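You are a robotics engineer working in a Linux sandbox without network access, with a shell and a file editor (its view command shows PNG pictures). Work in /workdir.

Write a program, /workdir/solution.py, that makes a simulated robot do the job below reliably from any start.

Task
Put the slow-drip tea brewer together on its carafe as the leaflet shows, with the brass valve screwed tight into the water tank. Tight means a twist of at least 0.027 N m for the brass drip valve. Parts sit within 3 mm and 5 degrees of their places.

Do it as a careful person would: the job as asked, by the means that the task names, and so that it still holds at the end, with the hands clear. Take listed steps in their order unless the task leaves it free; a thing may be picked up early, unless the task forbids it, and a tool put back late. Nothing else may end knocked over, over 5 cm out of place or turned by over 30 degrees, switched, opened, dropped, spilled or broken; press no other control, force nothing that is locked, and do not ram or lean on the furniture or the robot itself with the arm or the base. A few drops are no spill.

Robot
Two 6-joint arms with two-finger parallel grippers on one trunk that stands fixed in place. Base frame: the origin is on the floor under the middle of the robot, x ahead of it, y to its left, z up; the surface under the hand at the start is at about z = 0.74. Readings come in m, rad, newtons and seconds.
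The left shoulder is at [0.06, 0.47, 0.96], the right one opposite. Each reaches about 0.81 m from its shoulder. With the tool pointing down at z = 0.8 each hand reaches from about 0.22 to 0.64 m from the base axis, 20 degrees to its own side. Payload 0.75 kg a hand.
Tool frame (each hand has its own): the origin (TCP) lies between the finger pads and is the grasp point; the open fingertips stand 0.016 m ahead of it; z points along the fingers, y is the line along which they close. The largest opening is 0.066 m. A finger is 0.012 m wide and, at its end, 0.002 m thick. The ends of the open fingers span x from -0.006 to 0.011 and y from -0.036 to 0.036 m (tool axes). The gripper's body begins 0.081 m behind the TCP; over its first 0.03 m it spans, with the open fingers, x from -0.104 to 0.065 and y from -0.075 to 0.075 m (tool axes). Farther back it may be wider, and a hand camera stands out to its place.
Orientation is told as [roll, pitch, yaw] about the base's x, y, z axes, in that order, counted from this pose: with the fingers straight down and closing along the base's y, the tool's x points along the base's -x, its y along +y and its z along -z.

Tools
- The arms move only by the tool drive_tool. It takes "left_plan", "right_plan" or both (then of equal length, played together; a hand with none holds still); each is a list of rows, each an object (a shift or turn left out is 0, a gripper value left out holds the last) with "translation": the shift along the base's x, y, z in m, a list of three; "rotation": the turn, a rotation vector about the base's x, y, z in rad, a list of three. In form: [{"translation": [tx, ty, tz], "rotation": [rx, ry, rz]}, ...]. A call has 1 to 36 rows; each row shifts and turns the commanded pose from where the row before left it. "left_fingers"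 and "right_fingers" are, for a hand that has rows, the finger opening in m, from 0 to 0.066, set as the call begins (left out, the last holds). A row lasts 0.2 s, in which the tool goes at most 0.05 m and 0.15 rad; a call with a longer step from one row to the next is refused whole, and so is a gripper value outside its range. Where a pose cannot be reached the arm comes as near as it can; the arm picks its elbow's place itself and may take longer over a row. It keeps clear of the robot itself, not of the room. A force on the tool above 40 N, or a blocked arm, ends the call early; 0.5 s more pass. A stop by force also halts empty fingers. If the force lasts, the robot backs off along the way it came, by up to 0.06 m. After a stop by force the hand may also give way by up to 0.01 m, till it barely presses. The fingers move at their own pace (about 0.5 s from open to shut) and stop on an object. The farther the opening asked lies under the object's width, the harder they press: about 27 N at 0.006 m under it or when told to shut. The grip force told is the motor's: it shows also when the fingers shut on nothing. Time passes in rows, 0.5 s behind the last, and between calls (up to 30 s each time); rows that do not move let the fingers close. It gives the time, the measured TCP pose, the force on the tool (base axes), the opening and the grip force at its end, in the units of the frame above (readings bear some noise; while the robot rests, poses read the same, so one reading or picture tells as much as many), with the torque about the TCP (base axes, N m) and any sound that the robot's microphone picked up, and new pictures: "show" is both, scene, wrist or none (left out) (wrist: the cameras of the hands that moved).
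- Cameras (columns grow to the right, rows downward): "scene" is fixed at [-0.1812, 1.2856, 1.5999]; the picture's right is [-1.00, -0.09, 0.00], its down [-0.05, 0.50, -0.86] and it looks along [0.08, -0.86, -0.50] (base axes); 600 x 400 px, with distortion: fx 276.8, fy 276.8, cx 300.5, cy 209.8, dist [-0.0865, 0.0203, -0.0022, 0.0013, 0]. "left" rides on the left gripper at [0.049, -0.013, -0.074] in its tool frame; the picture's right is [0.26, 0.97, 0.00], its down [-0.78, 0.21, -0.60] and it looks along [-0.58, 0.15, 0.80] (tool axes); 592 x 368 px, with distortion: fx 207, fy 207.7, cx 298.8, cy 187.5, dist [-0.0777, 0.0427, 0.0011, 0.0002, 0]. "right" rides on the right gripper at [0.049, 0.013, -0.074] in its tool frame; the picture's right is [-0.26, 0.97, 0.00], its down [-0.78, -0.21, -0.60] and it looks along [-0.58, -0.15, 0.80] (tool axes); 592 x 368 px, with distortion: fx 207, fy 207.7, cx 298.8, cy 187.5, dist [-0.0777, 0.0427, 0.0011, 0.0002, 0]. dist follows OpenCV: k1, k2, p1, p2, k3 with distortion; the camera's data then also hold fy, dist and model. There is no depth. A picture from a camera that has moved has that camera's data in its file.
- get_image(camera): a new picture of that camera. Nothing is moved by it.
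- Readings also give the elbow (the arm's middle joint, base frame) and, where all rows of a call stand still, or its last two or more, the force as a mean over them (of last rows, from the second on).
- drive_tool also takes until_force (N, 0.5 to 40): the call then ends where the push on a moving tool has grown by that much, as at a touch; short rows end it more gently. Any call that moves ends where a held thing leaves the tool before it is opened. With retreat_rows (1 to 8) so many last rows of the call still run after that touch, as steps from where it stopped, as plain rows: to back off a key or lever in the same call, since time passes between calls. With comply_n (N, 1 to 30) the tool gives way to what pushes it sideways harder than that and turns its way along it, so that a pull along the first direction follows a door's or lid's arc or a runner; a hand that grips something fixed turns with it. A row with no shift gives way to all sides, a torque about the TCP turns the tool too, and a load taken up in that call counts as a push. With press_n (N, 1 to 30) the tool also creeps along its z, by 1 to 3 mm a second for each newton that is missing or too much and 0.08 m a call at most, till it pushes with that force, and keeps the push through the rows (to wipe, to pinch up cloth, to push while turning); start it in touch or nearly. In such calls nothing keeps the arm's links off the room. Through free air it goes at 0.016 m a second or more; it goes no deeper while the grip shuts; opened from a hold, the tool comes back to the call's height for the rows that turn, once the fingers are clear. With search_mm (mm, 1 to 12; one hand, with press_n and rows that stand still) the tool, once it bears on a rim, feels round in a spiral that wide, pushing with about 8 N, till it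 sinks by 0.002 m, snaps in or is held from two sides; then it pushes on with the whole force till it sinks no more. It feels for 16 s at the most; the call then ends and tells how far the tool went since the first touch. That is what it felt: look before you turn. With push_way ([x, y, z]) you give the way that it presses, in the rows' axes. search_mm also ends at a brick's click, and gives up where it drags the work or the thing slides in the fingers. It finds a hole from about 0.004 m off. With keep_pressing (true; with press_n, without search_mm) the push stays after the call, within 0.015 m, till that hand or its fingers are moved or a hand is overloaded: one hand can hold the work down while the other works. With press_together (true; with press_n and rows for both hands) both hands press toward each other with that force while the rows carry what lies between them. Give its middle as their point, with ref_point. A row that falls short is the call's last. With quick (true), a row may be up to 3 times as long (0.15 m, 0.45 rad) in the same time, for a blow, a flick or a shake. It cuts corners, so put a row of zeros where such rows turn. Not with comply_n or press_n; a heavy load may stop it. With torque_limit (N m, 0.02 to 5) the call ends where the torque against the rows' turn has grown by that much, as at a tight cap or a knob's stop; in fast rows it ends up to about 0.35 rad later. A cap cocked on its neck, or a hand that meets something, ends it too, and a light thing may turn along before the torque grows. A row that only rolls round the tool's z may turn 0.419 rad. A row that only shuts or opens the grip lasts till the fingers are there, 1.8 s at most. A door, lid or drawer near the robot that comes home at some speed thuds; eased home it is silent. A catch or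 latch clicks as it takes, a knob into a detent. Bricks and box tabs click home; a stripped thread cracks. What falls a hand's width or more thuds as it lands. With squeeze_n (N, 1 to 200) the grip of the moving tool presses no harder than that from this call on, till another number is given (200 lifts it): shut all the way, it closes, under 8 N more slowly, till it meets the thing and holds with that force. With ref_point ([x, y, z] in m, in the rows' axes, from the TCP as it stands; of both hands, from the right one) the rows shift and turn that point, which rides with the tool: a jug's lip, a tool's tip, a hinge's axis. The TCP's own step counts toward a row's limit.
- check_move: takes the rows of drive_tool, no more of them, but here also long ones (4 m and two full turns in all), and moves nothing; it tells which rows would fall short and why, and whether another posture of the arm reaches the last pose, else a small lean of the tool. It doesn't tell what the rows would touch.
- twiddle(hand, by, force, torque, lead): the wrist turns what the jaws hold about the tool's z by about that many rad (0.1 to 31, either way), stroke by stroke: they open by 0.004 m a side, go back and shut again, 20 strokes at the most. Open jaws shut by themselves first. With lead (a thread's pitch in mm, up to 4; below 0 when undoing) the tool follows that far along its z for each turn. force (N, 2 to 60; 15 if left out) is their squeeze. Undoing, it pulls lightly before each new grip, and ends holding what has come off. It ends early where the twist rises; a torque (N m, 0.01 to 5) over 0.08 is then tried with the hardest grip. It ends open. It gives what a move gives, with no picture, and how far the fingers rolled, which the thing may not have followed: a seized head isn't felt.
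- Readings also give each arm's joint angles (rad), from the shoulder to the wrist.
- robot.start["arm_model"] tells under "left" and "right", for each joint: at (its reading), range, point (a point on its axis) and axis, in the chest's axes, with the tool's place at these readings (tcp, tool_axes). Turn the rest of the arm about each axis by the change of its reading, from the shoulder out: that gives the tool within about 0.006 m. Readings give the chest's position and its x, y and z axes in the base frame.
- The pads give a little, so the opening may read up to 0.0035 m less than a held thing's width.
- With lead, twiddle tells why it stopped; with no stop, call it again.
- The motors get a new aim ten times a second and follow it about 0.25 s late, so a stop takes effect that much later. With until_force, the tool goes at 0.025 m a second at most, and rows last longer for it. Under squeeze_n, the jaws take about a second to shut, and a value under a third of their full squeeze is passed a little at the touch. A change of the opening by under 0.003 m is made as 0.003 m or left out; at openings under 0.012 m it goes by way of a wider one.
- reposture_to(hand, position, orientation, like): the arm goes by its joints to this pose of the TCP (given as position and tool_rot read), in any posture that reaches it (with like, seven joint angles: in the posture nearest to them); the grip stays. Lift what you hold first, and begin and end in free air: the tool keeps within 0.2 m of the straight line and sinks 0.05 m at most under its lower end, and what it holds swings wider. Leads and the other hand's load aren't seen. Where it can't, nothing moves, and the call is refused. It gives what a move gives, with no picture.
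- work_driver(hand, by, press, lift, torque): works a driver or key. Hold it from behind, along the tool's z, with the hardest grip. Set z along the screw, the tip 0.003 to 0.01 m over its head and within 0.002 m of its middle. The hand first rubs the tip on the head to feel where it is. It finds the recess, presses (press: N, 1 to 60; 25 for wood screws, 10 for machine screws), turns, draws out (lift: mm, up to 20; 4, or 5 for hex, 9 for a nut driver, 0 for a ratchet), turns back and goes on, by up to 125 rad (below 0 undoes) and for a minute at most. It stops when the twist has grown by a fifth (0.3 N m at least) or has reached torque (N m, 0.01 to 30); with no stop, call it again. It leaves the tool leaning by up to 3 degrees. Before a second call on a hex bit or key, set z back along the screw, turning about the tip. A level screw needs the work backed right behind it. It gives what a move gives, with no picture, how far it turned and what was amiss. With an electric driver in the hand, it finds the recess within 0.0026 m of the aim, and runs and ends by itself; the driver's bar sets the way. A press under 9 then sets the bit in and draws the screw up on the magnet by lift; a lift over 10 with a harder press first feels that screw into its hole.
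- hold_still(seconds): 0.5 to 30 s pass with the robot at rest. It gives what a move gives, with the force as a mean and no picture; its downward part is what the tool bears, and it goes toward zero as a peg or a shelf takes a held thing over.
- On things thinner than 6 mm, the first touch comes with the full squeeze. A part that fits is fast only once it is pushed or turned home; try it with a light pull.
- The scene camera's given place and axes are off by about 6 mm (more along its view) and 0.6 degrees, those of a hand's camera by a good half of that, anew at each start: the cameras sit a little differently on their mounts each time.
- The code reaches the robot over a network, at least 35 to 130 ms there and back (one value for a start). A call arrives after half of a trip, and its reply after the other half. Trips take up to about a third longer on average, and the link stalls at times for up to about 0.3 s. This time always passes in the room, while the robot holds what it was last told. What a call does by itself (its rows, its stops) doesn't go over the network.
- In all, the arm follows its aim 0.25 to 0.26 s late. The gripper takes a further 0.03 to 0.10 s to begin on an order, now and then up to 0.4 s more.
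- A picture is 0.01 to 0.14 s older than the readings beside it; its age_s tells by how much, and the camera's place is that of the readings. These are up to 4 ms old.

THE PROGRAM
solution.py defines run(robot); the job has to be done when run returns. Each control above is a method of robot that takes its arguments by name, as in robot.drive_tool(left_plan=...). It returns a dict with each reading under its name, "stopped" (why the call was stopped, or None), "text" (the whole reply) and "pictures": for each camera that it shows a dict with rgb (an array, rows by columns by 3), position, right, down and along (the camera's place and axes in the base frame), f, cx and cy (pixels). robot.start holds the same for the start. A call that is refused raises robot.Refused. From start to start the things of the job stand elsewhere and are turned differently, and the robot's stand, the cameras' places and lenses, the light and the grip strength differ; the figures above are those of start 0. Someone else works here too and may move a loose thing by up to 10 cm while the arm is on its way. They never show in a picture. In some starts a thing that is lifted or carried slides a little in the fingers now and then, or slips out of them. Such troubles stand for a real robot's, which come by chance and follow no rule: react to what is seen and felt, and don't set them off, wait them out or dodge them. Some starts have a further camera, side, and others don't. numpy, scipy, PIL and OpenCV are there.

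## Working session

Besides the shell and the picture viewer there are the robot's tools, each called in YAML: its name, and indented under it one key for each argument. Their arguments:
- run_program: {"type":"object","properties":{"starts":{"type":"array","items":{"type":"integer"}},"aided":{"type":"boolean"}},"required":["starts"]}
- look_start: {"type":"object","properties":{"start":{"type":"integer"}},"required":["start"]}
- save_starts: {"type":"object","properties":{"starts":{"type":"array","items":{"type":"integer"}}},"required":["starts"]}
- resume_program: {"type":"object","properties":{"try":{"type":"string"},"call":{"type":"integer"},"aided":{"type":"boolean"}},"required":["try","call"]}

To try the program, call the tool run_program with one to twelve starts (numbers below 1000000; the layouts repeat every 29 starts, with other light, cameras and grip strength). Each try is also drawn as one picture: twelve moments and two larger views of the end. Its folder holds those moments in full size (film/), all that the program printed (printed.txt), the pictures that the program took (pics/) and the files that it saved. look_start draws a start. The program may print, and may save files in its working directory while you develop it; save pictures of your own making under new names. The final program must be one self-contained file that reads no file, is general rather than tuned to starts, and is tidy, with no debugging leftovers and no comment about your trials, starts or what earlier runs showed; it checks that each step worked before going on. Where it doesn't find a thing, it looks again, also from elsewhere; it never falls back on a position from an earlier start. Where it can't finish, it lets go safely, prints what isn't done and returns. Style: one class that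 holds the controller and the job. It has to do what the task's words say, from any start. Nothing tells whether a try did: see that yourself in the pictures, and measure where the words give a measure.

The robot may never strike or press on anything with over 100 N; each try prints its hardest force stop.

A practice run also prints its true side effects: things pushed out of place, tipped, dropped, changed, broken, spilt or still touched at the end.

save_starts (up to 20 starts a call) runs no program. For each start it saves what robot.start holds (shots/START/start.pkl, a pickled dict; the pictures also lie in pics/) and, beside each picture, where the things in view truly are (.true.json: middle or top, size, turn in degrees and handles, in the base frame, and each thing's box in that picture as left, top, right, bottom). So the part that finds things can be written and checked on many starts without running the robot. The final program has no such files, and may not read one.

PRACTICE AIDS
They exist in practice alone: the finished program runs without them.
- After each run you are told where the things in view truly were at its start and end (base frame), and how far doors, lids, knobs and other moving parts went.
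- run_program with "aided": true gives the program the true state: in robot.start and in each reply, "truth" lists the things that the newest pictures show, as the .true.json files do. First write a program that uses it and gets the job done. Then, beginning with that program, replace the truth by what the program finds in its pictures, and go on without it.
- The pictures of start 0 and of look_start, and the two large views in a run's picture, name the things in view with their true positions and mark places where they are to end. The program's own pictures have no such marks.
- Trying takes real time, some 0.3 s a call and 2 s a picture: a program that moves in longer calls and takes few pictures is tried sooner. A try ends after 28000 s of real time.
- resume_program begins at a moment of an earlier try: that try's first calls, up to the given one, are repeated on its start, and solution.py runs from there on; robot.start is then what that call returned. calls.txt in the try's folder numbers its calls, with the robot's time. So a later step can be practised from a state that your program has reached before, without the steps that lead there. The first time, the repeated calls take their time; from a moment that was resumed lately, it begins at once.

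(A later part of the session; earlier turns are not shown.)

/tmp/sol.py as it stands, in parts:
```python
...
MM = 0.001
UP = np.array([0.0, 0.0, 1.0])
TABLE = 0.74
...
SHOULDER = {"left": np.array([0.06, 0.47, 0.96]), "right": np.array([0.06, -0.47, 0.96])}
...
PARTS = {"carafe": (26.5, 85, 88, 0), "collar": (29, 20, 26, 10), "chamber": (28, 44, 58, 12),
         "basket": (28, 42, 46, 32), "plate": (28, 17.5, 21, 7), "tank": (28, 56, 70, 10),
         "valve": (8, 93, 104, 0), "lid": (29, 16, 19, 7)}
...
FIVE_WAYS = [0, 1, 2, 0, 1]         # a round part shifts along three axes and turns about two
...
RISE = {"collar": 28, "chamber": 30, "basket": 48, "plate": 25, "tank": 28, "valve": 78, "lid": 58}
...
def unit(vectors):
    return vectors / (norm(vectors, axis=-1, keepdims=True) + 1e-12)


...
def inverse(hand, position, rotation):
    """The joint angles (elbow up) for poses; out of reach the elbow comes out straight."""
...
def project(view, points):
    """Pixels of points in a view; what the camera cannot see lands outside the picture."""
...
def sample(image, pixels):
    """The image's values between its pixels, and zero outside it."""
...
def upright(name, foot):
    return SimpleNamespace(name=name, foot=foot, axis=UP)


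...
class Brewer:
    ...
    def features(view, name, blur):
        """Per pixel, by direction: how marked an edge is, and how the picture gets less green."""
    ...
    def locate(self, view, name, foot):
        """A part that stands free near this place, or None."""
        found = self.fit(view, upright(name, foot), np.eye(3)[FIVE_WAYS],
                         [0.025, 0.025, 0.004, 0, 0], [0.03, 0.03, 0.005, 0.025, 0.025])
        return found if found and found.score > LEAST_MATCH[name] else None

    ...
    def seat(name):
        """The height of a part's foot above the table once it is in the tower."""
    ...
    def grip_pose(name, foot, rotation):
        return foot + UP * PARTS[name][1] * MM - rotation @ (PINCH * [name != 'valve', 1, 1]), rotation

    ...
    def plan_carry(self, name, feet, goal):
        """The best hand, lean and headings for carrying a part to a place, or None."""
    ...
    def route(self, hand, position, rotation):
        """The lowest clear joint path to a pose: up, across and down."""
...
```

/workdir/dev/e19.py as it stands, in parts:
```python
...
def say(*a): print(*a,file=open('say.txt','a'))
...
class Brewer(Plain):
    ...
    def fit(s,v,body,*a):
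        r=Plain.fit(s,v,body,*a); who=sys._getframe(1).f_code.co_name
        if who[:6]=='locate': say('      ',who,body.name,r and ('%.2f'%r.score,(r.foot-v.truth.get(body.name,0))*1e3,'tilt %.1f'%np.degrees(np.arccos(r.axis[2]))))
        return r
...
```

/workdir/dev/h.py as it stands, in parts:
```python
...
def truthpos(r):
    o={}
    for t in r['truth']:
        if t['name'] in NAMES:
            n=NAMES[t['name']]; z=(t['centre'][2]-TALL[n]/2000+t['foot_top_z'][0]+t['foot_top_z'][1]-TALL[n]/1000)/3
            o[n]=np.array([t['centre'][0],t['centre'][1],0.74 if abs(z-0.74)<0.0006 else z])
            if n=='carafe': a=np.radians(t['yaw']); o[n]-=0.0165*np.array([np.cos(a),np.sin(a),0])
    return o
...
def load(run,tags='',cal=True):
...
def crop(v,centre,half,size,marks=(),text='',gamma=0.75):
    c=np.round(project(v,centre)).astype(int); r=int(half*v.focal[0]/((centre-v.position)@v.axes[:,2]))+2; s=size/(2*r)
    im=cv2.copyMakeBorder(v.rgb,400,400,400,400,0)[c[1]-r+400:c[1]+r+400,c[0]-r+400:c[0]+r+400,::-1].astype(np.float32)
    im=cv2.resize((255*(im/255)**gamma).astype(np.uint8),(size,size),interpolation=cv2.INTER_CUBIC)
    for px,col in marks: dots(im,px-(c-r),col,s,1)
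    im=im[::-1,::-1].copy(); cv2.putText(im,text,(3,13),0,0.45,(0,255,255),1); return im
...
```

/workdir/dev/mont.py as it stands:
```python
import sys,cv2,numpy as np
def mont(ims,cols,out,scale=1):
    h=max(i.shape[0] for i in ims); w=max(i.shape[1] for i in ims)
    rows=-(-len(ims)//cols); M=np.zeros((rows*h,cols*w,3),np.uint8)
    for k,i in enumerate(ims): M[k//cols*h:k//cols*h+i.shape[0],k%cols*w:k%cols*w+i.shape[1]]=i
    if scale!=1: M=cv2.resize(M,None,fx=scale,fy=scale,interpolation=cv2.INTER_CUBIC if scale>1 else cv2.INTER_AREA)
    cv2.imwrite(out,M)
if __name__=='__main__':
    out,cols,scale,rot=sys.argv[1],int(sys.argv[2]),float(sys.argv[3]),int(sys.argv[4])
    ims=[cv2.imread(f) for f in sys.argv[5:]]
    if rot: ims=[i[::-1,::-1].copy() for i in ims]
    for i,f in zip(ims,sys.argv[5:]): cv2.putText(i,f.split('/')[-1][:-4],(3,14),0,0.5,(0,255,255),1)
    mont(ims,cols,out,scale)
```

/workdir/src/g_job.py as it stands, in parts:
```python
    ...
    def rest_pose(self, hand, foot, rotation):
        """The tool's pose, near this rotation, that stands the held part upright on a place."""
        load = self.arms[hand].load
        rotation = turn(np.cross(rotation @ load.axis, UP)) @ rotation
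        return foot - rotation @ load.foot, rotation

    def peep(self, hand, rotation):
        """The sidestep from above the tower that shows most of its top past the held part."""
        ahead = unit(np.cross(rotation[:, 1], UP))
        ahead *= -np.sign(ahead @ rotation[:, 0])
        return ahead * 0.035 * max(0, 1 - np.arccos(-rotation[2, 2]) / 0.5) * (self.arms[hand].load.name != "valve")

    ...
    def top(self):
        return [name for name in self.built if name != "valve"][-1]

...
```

run_program:
  starts: [24,3,14,55,50,1,2,6,7,9,10,12]
  aided: true

```text
start 24: the program ran to its end; ended at 587 s after 399 calls; force stops 0; side effects: none; picture: runs/039_start24/film.png
truly, at the start (base frame, m): glass carafe middle [0.418, -0.345, 0.784], turned 11.0 degrees; black collar middle [0.323, -0.146, 0.753], turned 129.0 degrees; short glass chamber middle [0.479, 0.014, 0.769], turned -159.0 degrees; steel flower basket middle [0.317, 0.026, 0.763], turned -34.0 degrees; copper shower plate middle [0.547, -0.35, 0.75], turned -58.0 degrees; blue-striped water tank middle [0.417, -0.129, 0.775], turned -15.0 degrees; bamboo lid middle [0.467, 0.309, 0.749], turned 9.0 degrees; brass drip valve middle [0.333, 0.158, 0.803], turned -112.0 degrees; bamboo valve holder middle [0.333, 0.158, 0.751], turned -112.0 degrees
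truly, at the end (base frame, m): glass carafe middle [0.449, 0.277, 0.784], turned 71.0 degrees; black collar middle [0.444, 0.262, 0.831], turned 154.0 degrees; short glass chamber middle [0.444, 0.263, 0.861], turned -142.0 degrees; steel flower basket middle [0.444, 0.264, 0.881], turned -8.0 degrees; copper shower plate middle [0.444, 0.265, 0.907], turned 10.0 degrees; blue-striped water tank middle [0.445, 0.265, 0.943], turned -12.0 degrees; bamboo lid middle [0.445, 0.266, 0.98], turned -67.0 degrees; brass drip valve middle [0.445, 0.265, 0.963], turned -120.0 degrees; pink-capped rose tube middle [0.184, 0.831, 0.798], turned 20.0 degrees; blue-capped pea flower tube middle [0.128, 0.831, 0.798], turned -25.0 degrees
The brewer is put together and its valve is tight.
aims 11 off [0. 1.] [0. 2.] [0. 3.] [0. 4.] [1. 4.] [1. 4.] [1. 5.]

start 3: the program ran to its end; ended at 1196 s after 1119 calls; force stops 0; side effects: none; picture: runs/039_start3/film.png
truly, at the start (base frame, m): glass carafe middle [0.484, -0.081, 0.784], turned -86.0 degrees; black collar middle [0.47, 0.347, 0.753], turned -63.0 degrees; short glass chamber middle [0.485, -0.357, 0.769], turned -111.0 degrees; steel flower basket middle [0.54, 0.076, 0.763], turned 160.0 degrees; copper shower plate middle [0.598, -0.186, 0.75], turned -162.0 degrees; blue-striped water tank middle [0.446, 0.062, 0.775], turned 162.0 degrees; bamboo lid middle [0.543, 0.222, 0.749], turned 22.0 degrees; brass drip valve middle [0.417, 0.158, 0.803], turned -78.0 degrees; bamboo valve holder middle [0.417, 0.158, 0.751], turned -78.0 degrees
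truly, at the end (base frame, m): glass carafe middle [0.329, 0.047, 0.784], turned -66.0 degrees; black collar middle [0.322, 0.062, 0.831], turned -104.0 degrees; short glass chamber middle [0.476, -0.33, 0.769], turned -106.0 degrees; steel flower basket middle [0.54, 0.076, 0.763], turned 160.0 degrees; copper shower plate middle [0.598, -0.186, 0.75], turned -162.0 degrees; blue-striped water tank middle [0.446, 0.062, 0.775], turned 162.0 degrees; bamboo lid middle [0.543, 0.222, 0.749], turned 22.0 degrees; brass drip valve middle [0.417, 0.158, 0.803], turned -78.0 degrees
ight hand; trying again
there is no clear way for the right hand; trying again
there is no clear way for the right hand; trying again
there is no clear way for the right hand; trying again
there is no clear way for the right hand; trying again
there is no clear way for the right hand; trying again
there is no clear way for the right hand; trying again
there is no clear way for the right hand; trying again
there is no clear way for the right hand; trying again
there is no clear way for the right hand; trying again
there is no clear way for the right hand; trying again
there is no clear way for the right hand; trying again
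there is no clear way for the right hand; trying again
there is no clear way for the right hand; trying again
there is no clear way for the right hand; trying again
there is no clear way for the right hand; trying again
there is no clear way for the right hand; trying again
there is no clear way for the right hand; trying again
there is no clear way for the right hand; trying again
there is no clear way for the right hand; trying again
there is no clear way for the right hand; trying again
there is no clear way for the right hand; trying again
there is no clear way for the right hand; trying again
there is no clear way for the right hand; trying again
there is no clear way for the right hand; trying again
there is no clear way for the right hand; trying again
there is no clear way for the right hand; trying again
there is no clear way for the right hand; trying again
there is no clear way for the right hand; trying again
there is no clear way for the right hand; trying again
there is no clear way for the right hand; trying again
there is no clear way for the right hand; trying again
there is no clear way for the right hand; trying again
there is no clear way for the right hand; trying again
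there is no clear way for the right hand; trying again
there is no clear way for the right hand; trying again
there is no clear way for the right hand; trying again
there is no clear way for the right hand; trying again
there is no clear way for the right hand; trying again
there is no clear way for the right hand; trying again
there is no clear way for the right hand; trying again
Stopped: too much has gone wrong. Not done: placing the chamber, placing the basket, placing the plate, placing the tank, placing the valve, placing the lid, tightening the valve.
aims 45 off [-0. -0.] [ 154. -392.] [218.  14.] [ 276. -248.] [124.  -0.] [95. 96.] [221. 160.]

start 14: the program ran to its end; ended at 754 s after 474 calls; force stops 0; side effects: none; picture: runs/039_start14/film.png
truly, at the start (base frame, m): glass carafe middle [0.321, 0.002, 0.784], turned -165.0 degrees; black collar middle [0.42, -0.124, 0.753], turned -37.0 degrees; short glass chamber middle [0.31, -0.349, 0.769], turned 34.0 degrees; steel flower basket middle [0.466, 0.367, 0.763], turned -145.0 degrees; copper shower plate middle [0.566, -0.098, 0.75], turned -88.0 degrees; blue-striped water tank middle [0.46, -0.312, 0.775], turned 95.0 degrees; bamboo lid middle [0.45, 0.238, 0.749], turned 166.0 degrees; brass drip valve middle [0.321, 0.173, 0.803], turned -87.0 degrees; bamboo valve holder middle [0.321, 0.173, 0.751], turned -87.0 degrees
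truly, at the end (base frame, m): glass carafe middle [0.426, 0.229, 0.784], turned -134.0 degrees; black collar middle [0.438, 0.24, 0.831], turned 37.0 degrees; short glass chamber middle [0.438, 0.239, 0.861], turned 91.0 degrees; steel flower basket middle [0.439, 0.24, 0.881], turned 116.0 degrees; copper shower plate middle [0.44, 0.24, 0.907], turned -57.0 degrees; blue-striped water tank middle [0.441, 0.24, 0.943], turned 128.0 degrees; bamboo lid middle [0.441, 0.241, 0.98], turned -125.0 degrees; brass drip valve middle [0.441, 0.24, 0.963], turned -112.0 degrees; pink-capped rose tube middle [0.184, 0.831, 0.798], turned 20.0 degrees; blue-capped pea flower tube middle [0.128, 0.831, 0.798], turned -25.0 degrees
  call 172 drive_tool ['in row 1 (left hand): the held thing left the tool; ']
the chamber has slipped out of the fingers; trying again
  call 262 drive_tool ['in row 5 (left hand): the held thing left the tool; ']
the plate has slipped out of the fingers; trying again
  call 363 drive_tool ['in row 5 (left hand): the held thing left the tool; ']
the valve has slipped out of the fingers; trying again
The brewer is put together and its valve is tight.
aims 12 off [ 1. -1.] [ 1. -2.] [ 2. -1.] [ 3. -1.] [ 4. -1.] [ 4. -1.] [4. 0.]

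start 55: the program ran to its end; ended at 1198 s after 1129 calls; force stops 0; side effects: none; picture: runs/039_start55/film.png
truly, at the start (base frame, m): glass carafe middle [0.454, -0.026, 0.784], turned 35.0 degrees; black collar middle [0.542, 0.176, 0.753], turned 161.0 degrees; short glass chamber middle [0.325, -0.332, 0.769], turned -94.0 degrees; steel flower basket middle [0.454, -0.144, 0.763], turned -7.0 degrees; copper shower plate middle [0.607, -0.192, 0.75], turned 67.0 degrees; blue-striped water tank middle [0.356, -0.178, 0.775], turned 45.0 degrees; bamboo lid middle [0.631, 0.312, 0.749], turned 22.0 degrees; brass drip valve middle [0.337, 0.222, 0.803], turned -93.0 degrees; bamboo valve holder middle [0.337, 0.222, 0.751], turned -93.0 degrees
truly, at the end (base frame, m): glass carafe middle [0.33, 0.069, 0.784], turned 51.0 degrees; black collar middle [0.321, 0.057, 0.831], turned 134.0 degrees; short glass chamber middle [0.323, -0.332, 0.769], turned -97.0 degrees; steel flower basket middle [0.454, -0.144, 0.763], turned -7.0 degrees; copper shower plate middle [0.607, -0.192, 0.75], turned 67.0 degrees; blue-striped water tank middle [0.356, -0.178, 0.775], turned 45.0 degrees; bamboo lid middle [0.631, 0.312, 0.749], turned 22.0 degrees; brass drip valve middle [0.337, 0.222, 0.803], turned -93.0 degrees
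 hand; trying again
there is no clear way for the right hand; trying again
there is no clear way for the right hand; trying again
there is no clear way for the right hand; trying again
there is no clear way for the right hand; trying again
there is no clear way for the right hand; trying again
there is no clear way for the right hand; trying again
there is no clear way for the right hand; trying again
there is no clear way for the right hand; trying again
there is no clear way for the right hand; trying again
there is no clear way for the right hand; trying again
there is no clear way for the right hand; trying again
there is no clear way for the right hand; trying again
there is no clear way for the right hand; trying again
there is no clear way for the right hand; trying again
there is no clear way for the right hand; trying again
there is no clear way for the right hand; trying again
there is no clear way for the right hand; trying again
there is no clear way for the right hand; trying again
there is no clear way for the right hand; trying again
there is no clear way for the right hand; trying again
there is no clear way for the right hand; trying again
there is no clear way for the right hand; trying again
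there is no clear way for the right hand; trying again
there is no clear way for the right hand; trying again
there is no clear way for the right hand; trying again
there is no clear way for the right hand; trying again
there is no clear way for the right hand; trying again
there is no clear way for the right hand; trying again
there is no clear way for the right hand; trying again
there is no clear way for the right hand; trying again
there is no clear way for the right hand; trying again
there is no clear way for the right hand; trying again
there is no clear way for the right hand; trying again
there is no clear way for the right hand; trying again
there is no clear way for the right hand; trying again
there is no clear way for the right hand; trying again
there is no clear way for the right hand; trying again
there is no clear way for the right hand; trying again
there is no clear way for the right hand; trying again
there is no clear way for the right hand; trying again
Stopped: too much has gone wrong. Not done: placing the chamber, placing the basket, placing the plate, placing the tank, placing the valve, placing the lid, tightening the valve.
aims 45 off [1. 1.] [   3. -388.] [ 134. -200.] [ 287. -248.] [  36. -234.] [ 17. 166.] [311. 256.]

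start 50: the program ran to its end; ended at 1169 s after 1153 calls; force stops 0; side effects: none; picture: runs/039_start50/film.png
truly, at the start (base frame, m): glass carafe middle [0.476, -0.009, 0.784], turned 67.0 degrees; black collar middle [0.343, -0.112, 0.753], turned -3.0 degrees; short glass chamber middle [0.329, -0.005, 0.769], turned -79.0 degrees; steel flower basket middle [0.394, 0.409, 0.763], turned -67.0 degrees; copper shower plate middle [0.439, -0.219, 0.75], turned -21.0 degrees; blue-striped water tank middle [0.331, -0.293, 0.775], turned -178.0 degrees; bamboo lid middle [0.369, 0.2, 0.749], turned -105.0 degrees; brass drip valve middle [0.457, 0.223, 0.803], turned -57.0 degrees; bamboo valve holder middle [0.457, 0.223, 0.751], turned -57.0 degrees
truly, at the end (base frame, m): glass carafe middle [0.331, 0.079, 0.784], turned 82.0 degrees; black collar middle [0.331, -0.128, 0.753], turned 0.0 degrees; short glass chamber middle [0.532, 0.117, 0.769], turned -142.0 degrees; steel flower basket middle [0.394, 0.409, 0.763], turned -67.0 degrees; copper shower plate middle [0.439, -0.219, 0.75], turned -21.0 degrees; blue-striped water tank middle [0.331, -0.293, 0.775], turned -178.0 degrees; bamboo lid middle [0.369, 0.2, 0.749], turned -105.0 degrees; brass drip valve middle [0.457, 0.223, 0.803], turned -57.0 degrees
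ere is no clear way for the right hand; trying again
there is no clear way for the right hand; trying again
there is no clear way for the right hand; trying again
there is no clear way for the right hand; trying again
there is no clear way for the right hand; trying again
there is no clear way for the right hand; trying again
there is no clear way for the right hand; trying again
there is no clear way for the right hand; trying again
there is no clear way for the right hand; trying again
there is no clear way for the right hand; trying again
there is no clear way for the right hand; trying again
there is no clear way for the right hand; trying again
there is no clear way for the right hand; trying again
there is no clear way for the right hand; trying again
there is no clear way for the right hand; trying again
there is no clear way for the right hand; trying again
there is no clear way for the right hand; trying again
there is no clear way for the right hand; trying again
there is no clear way for the right hand; trying again
there is no clear way for the right hand; trying again
there is no clear way for the right hand; trying again
there is no clear way for the right hand; trying again
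there is no clear way for the right hand; trying again
there is no clear way for the right hand; trying again
there is no clear way for the right hand; trying again
there is no clear way for the right hand; trying again
there is no clear way for the right hand; trying again
there is no clear way for the right hand; trying again
there is no clear way for the right hand; trying again
there is no clear way for the right hand; trying again
there is no clear way for the right hand; trying again
there is no clear way for the right hand; trying again
there is no clear way for the right hand; trying again
there is no clear way for the right hand; trying again
there is no clear way for the right hand; trying again
there is no clear way for the right hand; trying again
there is no clear way for the right hand; trying again
there is no clear way for the right hand; trying again
there is no clear way for the right hand; trying again
there is no clear way for the right hand; trying again
Stopped: too much has gone wrong. Not done: placing the collar, placing the chamber, placing the basket, placing the plate, placing the tank, placing the valve, placing the lid, tightening the valve.
aims 46 off [   2. -191.] [203.  54.] [ 65. 346.] [ 110. -282.] [   2. -356.] [128. 160.] [ 40. 137.]

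start 1: the program ran to its end; ended at 1207 s after 1145 calls; force stops 0; side effects: none; picture: runs/039_start1/film.png
truly, at the start (base frame, m): glass carafe middle [0.467, 0.003, 0.784], turned -154.0 degrees; black collar middle [0.329, 0.117, 0.753], turned 15.0 degrees; short glass chamber middle [0.554, -0.357, 0.769], turned -103.0 degrees; steel flower basket middle [0.326, -0.142, 0.763], turned 138.0 degrees; copper shower plate middle [0.458, -0.24, 0.75], turned 141.0 degrees; blue-striped water tank middle [0.587, -0.19, 0.775], turned 87.0 degrees; bamboo lid middle [0.547, 0.181, 0.749], turned -65.0 degrees; brass drip valve middle [0.387, 0.248, 0.803], turned -110.0 degrees; bamboo valve holder middle [0.387, 0.248, 0.751], turned -110.0 degrees; leaflet middle [0.768, 0.006, 0.873], turned -92.0 degrees
truly, at the end (base frame, m): glass carafe middle [0.307, 0.054, 0.784], turned -164.0 degrees; black collar middle [0.324, 0.058, 0.831], turned -59.0 degrees; short glass chamber middle [0.57, -0.333, 0.769], turned -109.0 degrees; steel flower basket middle [0.326, -0.142, 0.763], turned 138.0 degrees; copper shower plate middle [0.458, -0.24, 0.75], turned 141.0 degrees; blue-striped water tank middle [0.587, -0.19, 0.775], turned 87.0 degrees; bamboo lid middle [0.547, 0.181, 0.749], turned -65.0 degrees; brass drip valve middle [0.387, 0.248, 0.803], turned -110.0 degrees; pink-capped rose tube middle [0.184, 0.831, 0.798], turned 20.0 degrees; blue-capped pea flower tube middle [0.128, 0.831, 0.798], turned -25.0 degrees
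and; trying again
there is no clear way for the right hand; trying again
there is no clear way for the right hand; trying again
there is no clear way for the right hand; trying again
there is no clear way for the right hand; trying again
there is no clear way for the right hand; trying again
there is no clear way for the right hand; trying again
there is no clear way for the right hand; trying again
there is no clear way for the right hand; trying again
there is no clear way for the right hand; trying again
there is no clear way for the right hand; trying again
there is no clear way for the right hand; trying again
there is no clear way for the right hand; trying again
there is no clear way for the right hand; trying again
there is no clear way for the right hand; trying again
there is no clear way for the right hand; trying again
there is no clear way for the right hand; trying again
there is no clear way for the right hand; trying again
there is no clear way for the right hand; trying again
there is no clear way for the right hand; trying again
there is no clear way for the right hand; trying again
there is no clear way for the right hand; trying again
there is no clear way for the right hand; trying again
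there is no clear way for the right hand; trying again
there is no clear way for the right hand; trying again
there is no clear way for the right hand; trying again
there is no clear way for the right hand; trying again
there is no clear way for the right hand; trying again
there is no clear way for the right hand; trying again
there is no clear way for the right hand; trying again
there is no clear way for the right hand; trying again
there is no clear way for the right hand; trying again
there is no clear way for the right hand; trying again
there is no clear way for the right hand; trying again
there is no clear way for the right hand; trying again
there is no clear way for the right hand; trying again
there is no clear way for the right hand; trying again
there is no clear way for the right hand; trying again
there is no clear way for the right hand; trying again
there is no clear way for the right hand; trying again
there is no clear way for the right hand; trying again
Stopped: too much has gone wrong. Not done: placing the chamber, placing the basket, placing the plate, placing the tank, placing the valve, placing the lid, tightening the valve.
aims 45 off [ 1. -1.] [ 247. -392.] [   3. -201.] [ 135. -299.] [ 264. -249.] [ 64. 189.] [224. 122.]

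start 2: the program ran to its end; ended at 528 s after 323 calls; force stops 0; side effects: none; picture: runs/039_start2/film.png
truly, at the start (base frame, m): glass carafe middle [0.451, -0.157, 0.784], turned 41.0 degrees; black collar middle [0.485, 0.119, 0.753], turned -68.0 degrees; short glass chamber middle [0.401, -0.029, 0.769], turned -32.0 degrees; steel flower basket middle [0.605, 0.124, 0.763], turned -62.0 degrees; copper shower plate middle [0.407, -0.286, 0.75], turned 55.0 degrees; blue-striped water tank middle [0.664, -0.266, 0.775], turned 92.0 degrees; bamboo lid middle [0.548, 0.343, 0.749], turned 4.0 degrees; brass drip valve middle [0.559, 0.24, 0.803], turned -97.0 degrees; bamboo valve holder middle [0.559, 0.24, 0.751], turned -97.0 degrees
truly, at the end (base frame, m): glass carafe middle [0.371, 0.109, 0.784], turned 69.0 degrees; black collar middle [0.365, 0.094, 0.831], turned -134.0 degrees; short glass chamber middle [0.364, 0.095, 0.861], turned -53.0 degrees; steel flower basket middle [0.365, 0.096, 0.881], turned -101.0 degrees; copper shower plate middle [0.366, 0.096, 0.907], turned 25.0 degrees; blue-striped water tank middle [0.367, 0.096, 0.943], turned -2.0 degrees; bamboo lid middle [0.367, 0.096, 0.98], turned -32.0 degrees; brass drip valve middle [0.367, 0.096, 0.963], turned 96.0 degrees; pink-capped rose tube middle [0.234, 0.831, 0.798], turned 20.0 degrees; blue-capped pea flower tube middle [0.178, 0.831, 0.798], turned -25.0 degrees; yellow-capped chamomile tube middle [0.122, 0.831, 0.798], turned -7.0 degrees
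the carafe is not where it was; trying again
The brewer is put together and its valve is tight.
aims 8 off [-0.  0.] [-1.  1.] [-0.  2.] [1. 2.] [2. 2.] [2. 2.] [2. 2.]

start 6: the program ran to its end; ended at 513 s after 339 calls; force stops 0; side effects: none; picture: runs/039_start6/film.png
truly, at the start (base frame, m): glass carafe middle [0.571, 0.313, 0.784], turned -36.0 degrees; black collar middle [0.405, 0.031, 0.753], turned -130.0 degrees; short glass chamber middle [0.597, 0.085, 0.769], turned 103.0 degrees; steel flower basket middle [0.347, 0.166, 0.763], turned 27.0 degrees; copper shower plate middle [0.544, -0.095, 0.75], turned 159.0 degrees; blue-striped water tank middle [0.497, 0.056, 0.775], turned 166.0 degrees; bamboo lid middle [0.417, 0.321, 0.749], turned 74.0 degrees; brass drip valve middle [0.309, 0.377, 0.803], turned -98.0 degrees; bamboo valve holder middle [0.309, 0.377, 0.751], turned -98.0 degrees
truly, at the end (base frame, m): glass carafe middle [0.551, 0.34, 0.784], turned -32.0 degrees; black collar middle [0.538, 0.349, 0.831], turned -143.0 degrees; short glass chamber middle [0.538, 0.349, 0.861], turned 99.0 degrees; steel flower basket middle [0.539, 0.349, 0.881], turned 58.0 degrees; copper shower plate middle [0.538, 0.35, 0.907], turned -177.0 degrees; blue-striped water tank middle [0.539, 0.35, 0.943], turned -173.0 degrees; bamboo lid middle [0.54, 0.349, 0.98], turned -157.0 degrees; brass drip valve middle [0.539, 0.35, 0.963], turned -99.0 degrees; bamboo valve holder middle [0.309, 0.377, 0.751], turned -98.0 degrees
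The brewer is put together and its valve is tight.
aims 9 off [1. 0.] [1. 0.] [2. 0.] [1. 1.] [2. 1.] [2. 1.] [3. 0.]

start 7: the program ran to its end; ended at 550 s after 346 calls; force stops 0; side effects: none; picture: runs/039_start7/film.png
truly, at the start (base frame, m): glass carafe middle [0.451, 0.217, 0.784], turned 109.0 degrees; black collar middle [0.406, 0.044, 0.753], turned 19.0 degrees; short glass chamber middle [0.475, -0.083, 0.769], turned 138.0 degrees; steel flower basket middle [0.66, 0.272, 0.763], turned 158.0 degrees; copper shower plate middle [0.445, -0.223, 0.75], turned -130.0 degrees; blue-striped water tank middle [0.647, -0.055, 0.775], turned -154.0 degrees; bamboo lid middle [0.371, 0.405, 0.749], turned -71.0 degrees; brass drip valve middle [0.558, 0.457, 0.803], turned -119.0 degrees
truly, at the end (base frame, m): glass carafe middle [0.365, 0.106, 0.784], turned 92.0 degrees; black collar middle [0.366, 0.089, 0.831], turned 95.0 degrees; short glass chamber middle [0.365, 0.088, 0.861], turned 156.0 degrees; steel flower basket middle [0.364, 0.088, 0.881], turned 123.0 degrees; copper shower plate middle [0.363, 0.088, 0.907], turned -139.0 degrees; blue-striped water tank middle [0.363, 0.088, 0.943], turned -166.0 degrees; bamboo lid middle [0.363, 0.087, 0.98], turned -103.0 degrees; brass drip valve middle [0.363, 0.088, 0.963], turned 152.0 degrees; bamboo valve holder middle [0.558, 0.457, 0.751], turned -119.0 degrees
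the collar is not where it was; trying again
The brewer is put together and its valve is tight.
aims 9 off [ 0. -1.] [-1. -2.] [-2. -2.] [-3. -2.] [-3. -2.] [-3. -2.] [-3. -3.]

start 9: the program ran to its end; ended at 248 s after 145 calls; force stops 0; side effects: none; picture: runs/039_start9/film.png
truly, at the start (base frame, m): glass carafe middle [0.319, -0.106, 0.784], turned -101.0 degrees; black collar middle [0.48, 0.226, 0.753], turned -6.0 degrees; short glass chamber middle [0.504, -0.258, 0.769], turned -136.0 degrees; steel flower basket middle [0.366, 0.106, 0.763], turned -76.0 degrees; copper shower plate middle [0.521, 0.08, 0.75], turned -96.0 degrees; blue-striped water tank middle [0.453, -0.028, 0.775], turned -6.0 degrees; bamboo lid middle [0.63, 0.115, 0.749], turned -166.0 degrees; brass drip valve middle [0.524, 0.311, 0.803], turned -122.0 degrees; bamboo valve holder middle [0.524, 0.311, 0.751], turned -122.0 degrees
truly, at the end (base frame, m): glass carafe middle [0.319, -0.106, 0.784], turned -101.0 degrees; black collar middle [0.48, 0.226, 0.753], turned -6.0 degrees; short glass chamber middle [0.504, -0.258, 0.769], turned -136.0 degrees; steel flower basket middle [0.427, 0.175, 0.766], turned -91.0 degrees; copper shower plate middle [0.521, 0.08, 0.75], turned -96.0 degrees; blue-striped water tank middle [0.453, -0.028, 0.775], turned -6.0 degrees; bamboo lid middle [0.63, 0.115, 0.749], turned -166.0 degrees; brass drip valve middle [0.524, 0.311, 0.803], turned -122.0 degrees
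  call 75 drive_tool ['in row 6 (left hand): the held thing left the tool; ']
the basket has slipped out of the fingers; trying again
  call 95 drive_tool ['in row 5 (left hand): the held thing left the tool; ']
the basket has slipped out of the fingers; trying again
Stopped: the basket is nowhere to be seen standing on the table. Not done: placing the carafe, placing the collar, placing the chamber, placing the basket, placing the plate, placing the tank, placing the valve, placing the lid, tightening the valve.
aims 0 off [158. 316.] [ 182. -168.] [105. 265.] [199. 170.] [131.  62.] [202. 401.] [308. 205.]

start 10: the program ran to its end; ended at 511 s after 350 calls; force stops 0; side effects: none; picture: runs/039_start10/film.png
truly, at the start (base frame, m): glass carafe middle [0.57, 0.119, 0.784], turned -64.0 degrees; black collar middle [0.338, 0.198, 0.753], turned -63.0 degrees; short glass chamber middle [0.354, -0.075, 0.769], turned -107.0 degrees; steel flower basket middle [0.549, -0.027, 0.763], turned 110.0 degrees; copper shower plate middle [0.308, -0.175, 0.75], turned 3.0 degrees; blue-striped water tank middle [0.365, 0.04, 0.775], turned 28.0 degrees; bamboo lid middle [0.537, 0.378, 0.749], turned 70.0 degrees; brass drip valve middle [0.44, 0.32, 0.803], turned -53.0 degrees; bamboo valve holder middle [0.44, 0.32, 0.751], turned -53.0 degrees
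truly, at the end (base frame, m): glass carafe middle [0.396, 0.171, 0.784], turned -71.0 degrees; black collar middle [0.391, 0.187, 0.831], turned -12.0 degrees; short glass chamber middle [0.392, 0.187, 0.861], turned -77.0 degrees; steel flower basket middle [0.393, 0.186, 0.881], turned 141.0 degrees; copper shower plate middle [0.393, 0.186, 0.907], turned 31.0 degrees; blue-striped water tank middle [0.394, 0.186, 0.943], turned 53.0 degrees; bamboo lid middle [0.394, 0.186, 0.98], turned 41.0 degrees; brass drip valve middle [0.394, 0.186, 0.963], turned -79.0 degrees; bamboo valve holder middle [0.44, 0.321, 0.751], turned -53.0 degrees
the collar is not where it was; trying again
The brewer is put together and its valve is tight.
aims 9 off [0. 0.] [1. 0.] [ 2. -1.] [ 2. -1.] [ 3. -1.] [ 3. -1.] [ 3. -1.]

start 12: the program ran to its end; ended at 435 s after 299 calls; force stops 0; side effects: none; picture: runs/039_start12/film.png
truly, at the start (base frame, m): glass carafe middle [0.455, 0.165, 0.784], turned -73.0 degrees; black collar middle [0.335, 0.16, 0.753], turned -21.0 degrees; short glass chamber middle [0.474, -0.332, 0.769], turned 111.0 degrees; steel flower basket middle [0.613, 0.101, 0.763], turned -140.0 degrees; copper shower plate middle [0.524, -0.116, 0.75], turned -176.0 degrees; blue-striped water tank middle [0.352, -0.204, 0.775], turned 82.0 degrees; bamboo lid middle [0.342, -0.039, 0.749], turned -36.0 degrees; brass drip valve middle [0.573, 0.224, 0.803], turned -128.0 degrees
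truly, at the end (base frame, m): glass carafe middle [0.376, 0.087, 0.784], turned -86.0 degrees; black collar middle [0.375, 0.103, 0.831], turned -90.0 degrees; short glass chamber middle [0.375, 0.104, 0.861], turned -171.0 degrees; steel flower basket middle [0.375, 0.104, 0.881], turned -147.0 degrees; copper shower plate middle [0.375, 0.104, 0.907], turned -151.0 degrees; blue-striped water tank middle [0.358, -0.116, 0.768], turned 0.0 degrees; bamboo lid middle [0.342, -0.039, 0.749], turned -36.0 degrees; brass drip valve middle [0.573, 0.224, 0.803], turned -128.0 degrees
the collar is not where it was; trying again
  call 136 drive_tool ['in row 5 (left hand): the held thing left the tool; ']
the collar has slipped out of the fingers; trying again
  call 250 drive_tool ['in row 9 (right hand): the held thing left the tool;', 'heard thud']
the tank has slipped out of the fingers; trying again
Stopped: the tank is nowhere to be seen standing on the table. Not done: placing the tank, placing the valve, placing the lid, tightening the valve.
aims 6 off [ 0. -0.] [0. 1.] [0. 1.] [0. 1.] [ -17. -219.] [198. 121.] [ -33. -142.]
```

```bash
cd /workdir/dev; cat > q7.py <<'E'
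from h import *
np.set_printoptions(precision=3)
for run in '039_start55','039_start3','039_start50','039_start1':
    b,V=load(run,'^pick'); v=V[-1]; n=v.tag.split()[1]; b.feet=v.meta['feet']; b.built=v.meta['built']; b.site=b.feet[b.top()][:2]; b.holder=b.feet['valve']
    goal=np.r_[b.site,TABLE+b.seat(n)]; p=b.plan_carry(n,b.feet,goal); h=p.hand
    at,R=b.grip_pose(n,b.feet[n],p.pick); b.arms[h].load=SimpleNamespace(name=n,foot=(b.feet[n]-at)@R,axis=UP@R)
    b.pose=lambda h:(at+UP*0.03,R)
    a2,R2=b.rest_pose(h,goal+UP*RISE[n]*MM,p.put); a3=a2+b.peep(h,R2)
    print(run,n,h,p.lean,round(p.merit,3),inverse(h,at,R),inverse(h,a2,R2),inverse(h,a3,R2))
    try: b.route(h,a3,R2); print('ok')
    except Mishap: print('fail')
E
python q7.py; sed -n 20,34p ../runs/039_start55/say.txt | cut -c1-150
```

```text
039_start55 chamber right 0.15 0.053 [ 0.484  0.183  2.393  0.     0.416 -0.   ] [ 1.111  0.838  0.745  0.     1.409 -0.   ] [ 1.111  1.12   0.196  0.     1.676 -0.   ]
fail
039_start3 chamber right 0.15 0.052 [ 0.326  0.488  1.841  0.     0.663 -0.   ] [ 1.114  0.857  0.709 -0.     1.425  0.   ] [ 1.114  1.121  0.196 -0.     1.674  0.   ]
fail
039_start50 collar right 0.15 0.037 [ 0.91   0.53   1.874  0.     0.588 -0.   ] [ 1.112  0.884  0.791 -0.     1.316  0.   ] [ 1.112  1.095  0.382 -0.     1.515  0.   ]
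fail
039_start1 chamber right 0.15 0.052 [ 0.264  0.746  1.345  0.     0.901 -0.   ] [ 1.107  0.85   0.721  0.     1.42  -0.   ] [ 1.107  1.121  0.196  0.     1.675 -0.   ]
fail
115 #29 back collar left 0.0 0.066 ('carafe', [0.33, 0.069, 0.784], 0.74, 0, 51.0) ('collar', [0.321, 0.057, 0.831], 0.818, 0, 134.0)
       locate collar ('1.36', array([1.3, 2.6, 1.8]), 'tilt 1.8')
   OFF collar [1.4 0.8]
119 #30 pick chamber right 0.15 0.066 ('chamber', [0.325, -0.332, 0.769], 0.74, 0, -94.0)
       locate chamber ('1.14', array([4.1, 3.2, 0.8]), 'tilt 0.6')
122 #31 pick chamber right 0.15 0.066 ('chamber', [0.325, -0.332, 0.769], 0.74, 0, -94.0)
       locate chamber ('1.13', array([4. , 3.2, 0.7]), 'tilt 0.5')
128 #32 aside chamber right 0.15 0.0547 ('collar', [0.321, 0.057, 0.831], 0.818, 0, 134.0) ('chamber', [0.321, -0.333, 0.799], 0.77, 0, -94.0)
       locate_load chamber ('1.11', array([4.1, 4.1, 0.2]), 'tilt 0.4')
132 #33 near chamber right 0.14 0.0547 ('collar', [0.321, 0.057, 0.831], 0.818, 0, 134.0) ('chamber', [0.32, -0.335, 0.774], 0.745, 0, -94.0)
       locate_load chamber ('1.15', array([4.2, 3.8, 1.4]), 'tilt 0.1')
139 #34 back chamber right 0.16 0.0658 ('collar', [0.321, 0.057, 0.831], 0.818, 0, 134.0) ('chamber', [0.324, -0.333, 0.769], 0.74, 0, -94.0)
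       locate chamber ('1.12', array([4.1, 3.9, 0.3]), 'tilt 0.6')
   OFF chamber [1.4 0.8] [   4.4 -389.2]
142 #35 pick chamber right 0.15 0.0658 ('chamber', [0.324, -0.333, 0.769], 0.74, 0, -94.0)
```

```bash
cd /workdir/dev; cat > q8.py <<'E'
from h import *
import collections
E=collections.defaultdict(list); names=list(PARTS)
for run in sorted(sum([glob.glob(f'/workdir/runs/{r}_start*') for r in sys.argv[1].split(',')],[])):
    b,V=load(os.path.basename(run),'^back|^near|^aside|^knob'); prev={}
    for v in V:
        t,n=v.tag.split(); B=v.meta['built']
        if not B or n not in v.truth or v.truth[n][2]<0.81 or t=='knob': continue
        m=[x for x in B if x!='valve'][-1]
        if m not in v.truth: continue
        y=v.tool[1][:,1]; x=unit(np.cross(y,UP)); prev[t]=np.array([x[:2],y[:2]])@(v.truth[n]-v.truth[m])[:2]*1e3
        if t=='back' and 'near' in prev: E[n].append(np.r_[prev['near'],prev['back'],np.arccos(-v.tool[1][2,2]),v.hand=='left']); prev={}
for n in names[1:]:
    A=np.array(E[n]); print(n,len(A),'near',A[:,:2].mean(0),A[:,:2].std(0),'back',A[:,2:4].mean(0),A[:,2:4].std(0))
A=np.vstack([E[n] for n in names[1:6]])
for nm,m in ('left',A[:,5]>0),('right',A[:,5]==0),('lean<.2',A[:,4]<.2),('lean>.2',A[:,4]>.2): print(nm,m.sum(),A[m,2:4].mean(0),A[m,2:4].std(0))
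E
python q8.py 038,039; grep -h OFF ../runs/039_start{24,14,7,10}/say.txt | grep -E "tank|lid" | cut -c1-150
```

```text
collar 13 near [0.1 0.5] [1.2 1. ] back [0.2 0.3] [0.5 0.8]
chamber 10 near [-0.7 -0.1] [1.1 1. ] back [ 0.2 -0.3] [0.5 0.7]
basket 10 near [0.  0.4] [1.3 1. ] back [0.2 0. ] [0.6 0.4]
plate 10 near [-0.9 -0.1] [0.7 0.9] back [-0.2  0.4] [0.5 0.4]
tank 9 near [-0.9 -0.9] [1.2 0.9] back [ 0.1 -0.1] [0.7 0.4]
valve 2 near [-0.8  0.7] [0.8 0.7] back [0. 0.] [0. 0.]
lid 8 near [0.1 0.1] [0.8 0.6] back [0.2 0.2] [0.7 0.5]
left 42 [0.2 0.1] [0.5 0.6]
right 10 [-0.   0.1] [0.8 0.7]
lean<.2 21 [0.1 0.1] [0.6 0.7]
lean>.2 31 [0.1 0. ] [0.6 0.6]
   OFF tank [0.4 0.6] [0.4 1.6] [0.4 0.6] [0.4 1.6] [0.4 1.6]
   OFF lid [0.4 0.6] [0.4 1.6] [0.4 2.6] [0.4 3.6] [1.4 3.6] [1.4 3.6] [1.4 4.6]
   OFF tank [ 1.5 -0.9] [ 1.5 -1.9] [ 1.5 -0.9] [ 1.5 -0.9] [ -59.5 -418.9]
   OFF tank [ 1.5 -0.9] [ 1.5 -1.9] [ 1.5 -0.9] [ 1.5 -0.9] [1.5 0.1]
   OFF lid [ 0.5 -0.9] [ 0.5 -1.9] [ 1.5 -0.9] [ 2.5 -0.9] [ 3.5 -0.9] [ 3.5 -0.9] [3.5 0.1]
   OFF tank [-0.6 -0.5] [-1.6 -1.5] [-1.6 -2.5] [-2.6 -2.5] [-2.6 -3.5]
   OFF lid [ 0.4 -0.5] [-0.6 -1.5] [-1.6 -1.5] [-2.6 -1.5] [-2.6 -1.5] [-2.6 -1.5] [-2.6 -2.5]
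   OFF tank [1.4 0.4] [2.4 0.4] [3.4 0.4] [3.4 0.4] [ 3.4 -0.6]
   OFF lid [0.4 0.4] [1.4 0.4] [ 2.4 -0.6] [ 2.4 -0.6] [ 3.4 -0.6] [ 3.4 -0.6] [ 3.4 -0.6]
```

```bash
cd /workdir/dev; cat > q9.py <<'E'
from h import *
from multiprocessing import Pool
def go(run):
    b,V=load(run,'^back|^knob'); out=[]; ref={}
    for v in V:
        t,n=v.tag.split(); B=v.meta['built']
        if t=='knob': n='tank'
        if n=='valve' or not B or n not in v.truth or v.truth[n][2]<0.81 or 'carafe' not in v.truth: continue
        f=b.locate(v,n,v.truth[n])
        if not f: continue
        def level(f,h):
            ray=f.foot+f.axis*h-v.position; z=TABLE+b.seat(f.name)+h
            return (v.position+ray*(0.35+0.65*(z-v.position[2])/ray[2]))[:2]-v.truth[f.name][:2]
        e=level(f,PARTS[n][2]*MM); ref.setdefault(v.hand,e)
        scr=[upright(m,np.r_[f.foot[:2],TABLE+b.seat(m)]) for m in B[1:]+[n] if m!='valve']
        c=b.fit(v,upright('carafe',np.r_[f.foot[:2],TABLE]),np.eye(3)[FIVE_WAYS],[.008,.008,.004,0,0],[.01,.01,.003,.005,.005],scr)
        y=v.tool[1][:,1]; M=np.array([unit(np.cross(y,UP))[:2],y[:2]])*1e3
        out.append((t+n,run,c.score,c.seen,*M@(e-level(c,0.01)),*M@(e-ref[v.hand]),v.hand=='left')); v.features.clear()
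    return out
if __name__=='__main__':
    cv2.setNumThreads(1)
    runs=[os.path.basename(r) for r in sorted(glob.glob('/workdir/runs/03[89]_start*'))]
    with Pool(2) as p: R=sum(p.map(go,runs),[])
    for k in dict.fromkeys(r[0] for r in R):
        A=np.array([r[2:] for r in R if r[0]==k]); print(k,len(A),'score %.2f %.2f seen %.0f'%(A[:,0].min(),A[:,0].mean(),A[:,1].mean()),'one view',A[:,2:4].mean(0),A[:,2:4].std(0),'by arm',A[:,4:6].mean(0),A[:,4:6].std(0))
E
time OMP_NUM_THREADS=1 timeout 560 python q9.py
```

```text
backcollar 13 score 0.65 0.76 seen 48 one view [-0.8 -0.1] [0.7 0.6] by arm [0. 0.] [0. 0.]
backchamber 10 score 0.46 0.68 seen 37 one view [-1.2 -0.2] [0.5 0.7] by arm [0.5 0.2] [0.4 0.3]
backbasket 10 score 0.26 0.65 seen 41 one view [-0.1 -0.1] [1.8 1. ] by arm [0.5 0.5] [0.6 0.4]
backplate 10 score -0.04 0.46 seen 30 one view [-0.7 -1.9] [4.6 3.8] by arm [0.5 0.2] [0.6 0.4]
backtank 9 score 0.00 0.20 seen 16 one view [ 0.4 -1. ] [2.7 2.2] by arm [0.3 0.1] [0.7 0.5]
knobtank 32 score 0.53 0.67 seen 50 one view [-0.6 -0.5] [0.8 1.4] by arm [ 1.  -0.3] [0.8 0.7]
backlid 8 score 0.60 0.70 seen 52 one view [-0.5 -1.4] [2.1 3.9] by arm [-0.2  0.5] [0.7 0.6]
real	0m10.555s
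user	0m14.839s
sys	0m0.776s
```

```bash
cd /workdir/dev; cat > q10.py <<'E'
from h import *
for run in sorted(sum([glob.glob(f'/workdir/runs/{r}_start*') for r in sys.argv[1].split(',')],[])):
    log=pickle.load(open(run+'/log.pkl','rb'))[0]; T=[truthpos(l[2]) for l in log if l[0] in('knob valve','back lid','pick lid')]; T=[t for t in T if 'tank' in t and 'carafe' in t]
    if not T: continue
    r=unit(T[0]['tank'][:2]-SHOULDER['left'][:2]); M=np.array([r,[-r[1],r[0]]])*1e3; f=lambda e:'%.0f,%.0f'%tuple(M@e[:2]+0.001)
    S=re.findall(r'stroke (\d+) \(np.float64\(([-\d.e]+)\), (\w)',open(run+'/say.txt').read())
    print(run[-10:],'carafe',*[f(t['carafe']-T[0]['carafe']) for t in T[1:]],'| drift',*[f(t['tank']-t['carafe']) for t in T],'|',*['%.1f%s'%(float(a),s) for F,a,s in S])
E
python q10.py 038,039
```

```text
38_start24 carafe 0,0 0,0 | drift -180,125 -180,125 -180,125 |
038_start5 carafe -0,-0 -0,-0 -0,-0 -0,-0 -0,-0 -0,-0 | drift 1,-1 -1,-0 -1,1 -3,1 -2,2 -2,2 -1,1 | 5.1F 5.0F 2.8T 0.2T
038_start8 carafe 0,0 0,0 0,0 -144,-208 -145,-209 -145,-209 -145,-209 -145,-209 -145,-209 -145,-209 | drift 462,-455 462,-455 462,-455 462,-455 -1,1 -2,1 -2,1 -3,-0 -2,1 -2,1 -2,1 | 5.0F 5.0F 3.4T 0.2T
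39_start10 carafe 0,0 0,0 0,0 0,0 0,0 0,0 | drift 2,2 2,2 2,1 2,2 2,2 2,2 3,2 | 5.0F 5.0F 2.6T 0.3T
39_start14 carafe 0,0 0,0 -164,195 -163,196 -163,196 -163,196 -163,196 -163,196 -163,196 | drift 339,-35 339,-35 339,-35 2,2 1,2 1,2 1,2 1,2 1,2 2,3 | 5.0F 5.0F 2.6T 0.1T
039_start2 carafe 1,1 0,0 -2,0 -2,0 -2,0 -2,0 | drift -1,1 -3,1 -3,2 -1,3 -1,3 -1,3 -1,3 | 5.0F 5.0F 5.0F 0.0T
39_start24 carafe 0,0 0,0 -502,348 -502,348 -502,348 -502,348 -502,348 -502,348 -502,348 | drift -180,125 -180,125 -180,125 -1,2 -1,2 -1,3 -4,3 -3,4 -3,4 -2,3 | 5.0F 5.0F 3.3T 0.2T
039_start6 carafe 0,0 0,0 0,0 0,0 0,0 0,0 | drift 1,-0 -0,0 -0,0 -0,0 -0,1 -0,1 2,2 | 4.9F 4.9F 2.8T 0.1T
039_start7 carafe 0,0 0,0 -1,-1 -1,-1 -1,-1 -1,-1 | drift 1,-4 -0,-3 -2,-3 -1,-4 -0,-3 -0,-3 -0,-3 | 5.0F 5.0F 3.4T 0.0T
```

```bash
cd /workdir/dev; cat > q11.py <<'E'
from h import *
ims=[]
for run,n in ('039_start9','basket'),('039_start12','tank'):
    b,V=load(run,'^search '+n); k=0
    for v in V:
        t=v.raw.get(n)
        if t and t['tilt']>30 and sample(v.free,project(v,np.array(t['centre'])))>0.5 and k<6: ims.append(crop(v,np.array(t['centre']),0.07,200,text=f'{v.k} {t["tilt"]}')); k+=1
    print({a:x for a,x in t.items()} if t else None)
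mont(ims,6,'/workdir/pics/m.png')
E
python q11.py; grep -E "basket" ../runs/039_start9/say.txt | head -12 | cut -c1-140;  grep -B1 -A3 -E "pick tank" ../runs/039_start12/say.txt | cut -c1-190
```

```text
{'name': 'steel flower basket', 'centre': [0.427, 0.175, 0.766], 'size': [0.056, 0.055, 0.046], 'yaw': -91.0, 'tilt': 81, 'foot_top_z': [0.725, 0.808]}
{'name': 'blue-striped water tank', 'centre': [0.358, -0.116, 0.768], 'size': [0.056, 0.056, 0.07], 'yaw': 0.0, 'tilt': 90, 'foot_top_z': [0.735, 0.802]}
68 #20 pick basket left 0.0 0.0659 ('basket', [0.366, 0.106, 0.763], 0.74, 0, -76.0)
       locate basket ('1.10', array([ 3.5,  0.1, -1.2]), 'tilt 0.8')
71 #21 pick basket left 0.0 0.0659 ('basket', [0.366, 0.106, 0.763], 0.74, 0, -76.0)
       locate basket ('1.15', array([ 3.1,  0.1, -0.5]), 'tilt 1.2')
81 #22 search basket left 0.11 0.0656 ('basket', [0.358, 0.154, 0.763], 0.74, 0, -65.0)
84 #23 search basket left 0.1 0.0656 ('basket', [0.358, 0.154, 0.763], 0.74, 0, -65.0)
87 #24 pick basket left 0.0 0.0656 ('basket', [0.358, 0.154, 0.763], 0.74, 0, -65.0)
       locate basket ('1.20', array([ 2.4,  0. , -1. ]), 'tilt 0.8')
90 #25 pick basket left 0.0 0.0656 ('basket', [0.358, 0.154, 0.763], 0.74, 0, -65.0)
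       locate basket ('1.07', array([ 2.2,  0.2, -0.2]), 'tilt 1.0')
101 #26 search basket left 0.09 0.0656 ('basket', [0.427, 0.175, 0.766], 0.725, 81, -91.0)
104 #27 search basket left 0.09 0.0656 ('basket', [0.427, 0.175, 0.766], 0.725, 81, -91.0)
   OFF plate [ 0.2 -0.5] [0.2 0.5] [0.2 0.5] [0.2 0.5]
243 #57 pick tank right 0.54 0.0656 ('tank', [0.352, -0.204, 0.775], 0.74, 0, 82.0)
       locate tank ('0.99', array([ 4.9, -0. , -0.9]), 'tilt 0.1')
246 #58 pick tank right 0.54 0.0656 ('tank', [0.352, -0.204, 0.775], 0.74, 0, 82.0)
       locate tank ('1.05', array([ 4.8, -0.1, -0.2]), 'tilt 0.1')
256 #59 search tank right 0.1 0.0659 ('plate', [0.375, 0.104, 0.907], 0.897, 0, -151.0) ('tank', [0.358, -0.116, 0.768], 0.735, 90, 0.0)
259 #60 search tank right 0.3 0.0659 ('plate', [0.375, 0.104, 0.907], 0.897, 0, -151.0) ('tank', [0.358, -0.116, 0.768], 0.735, 90, 0.0)
```

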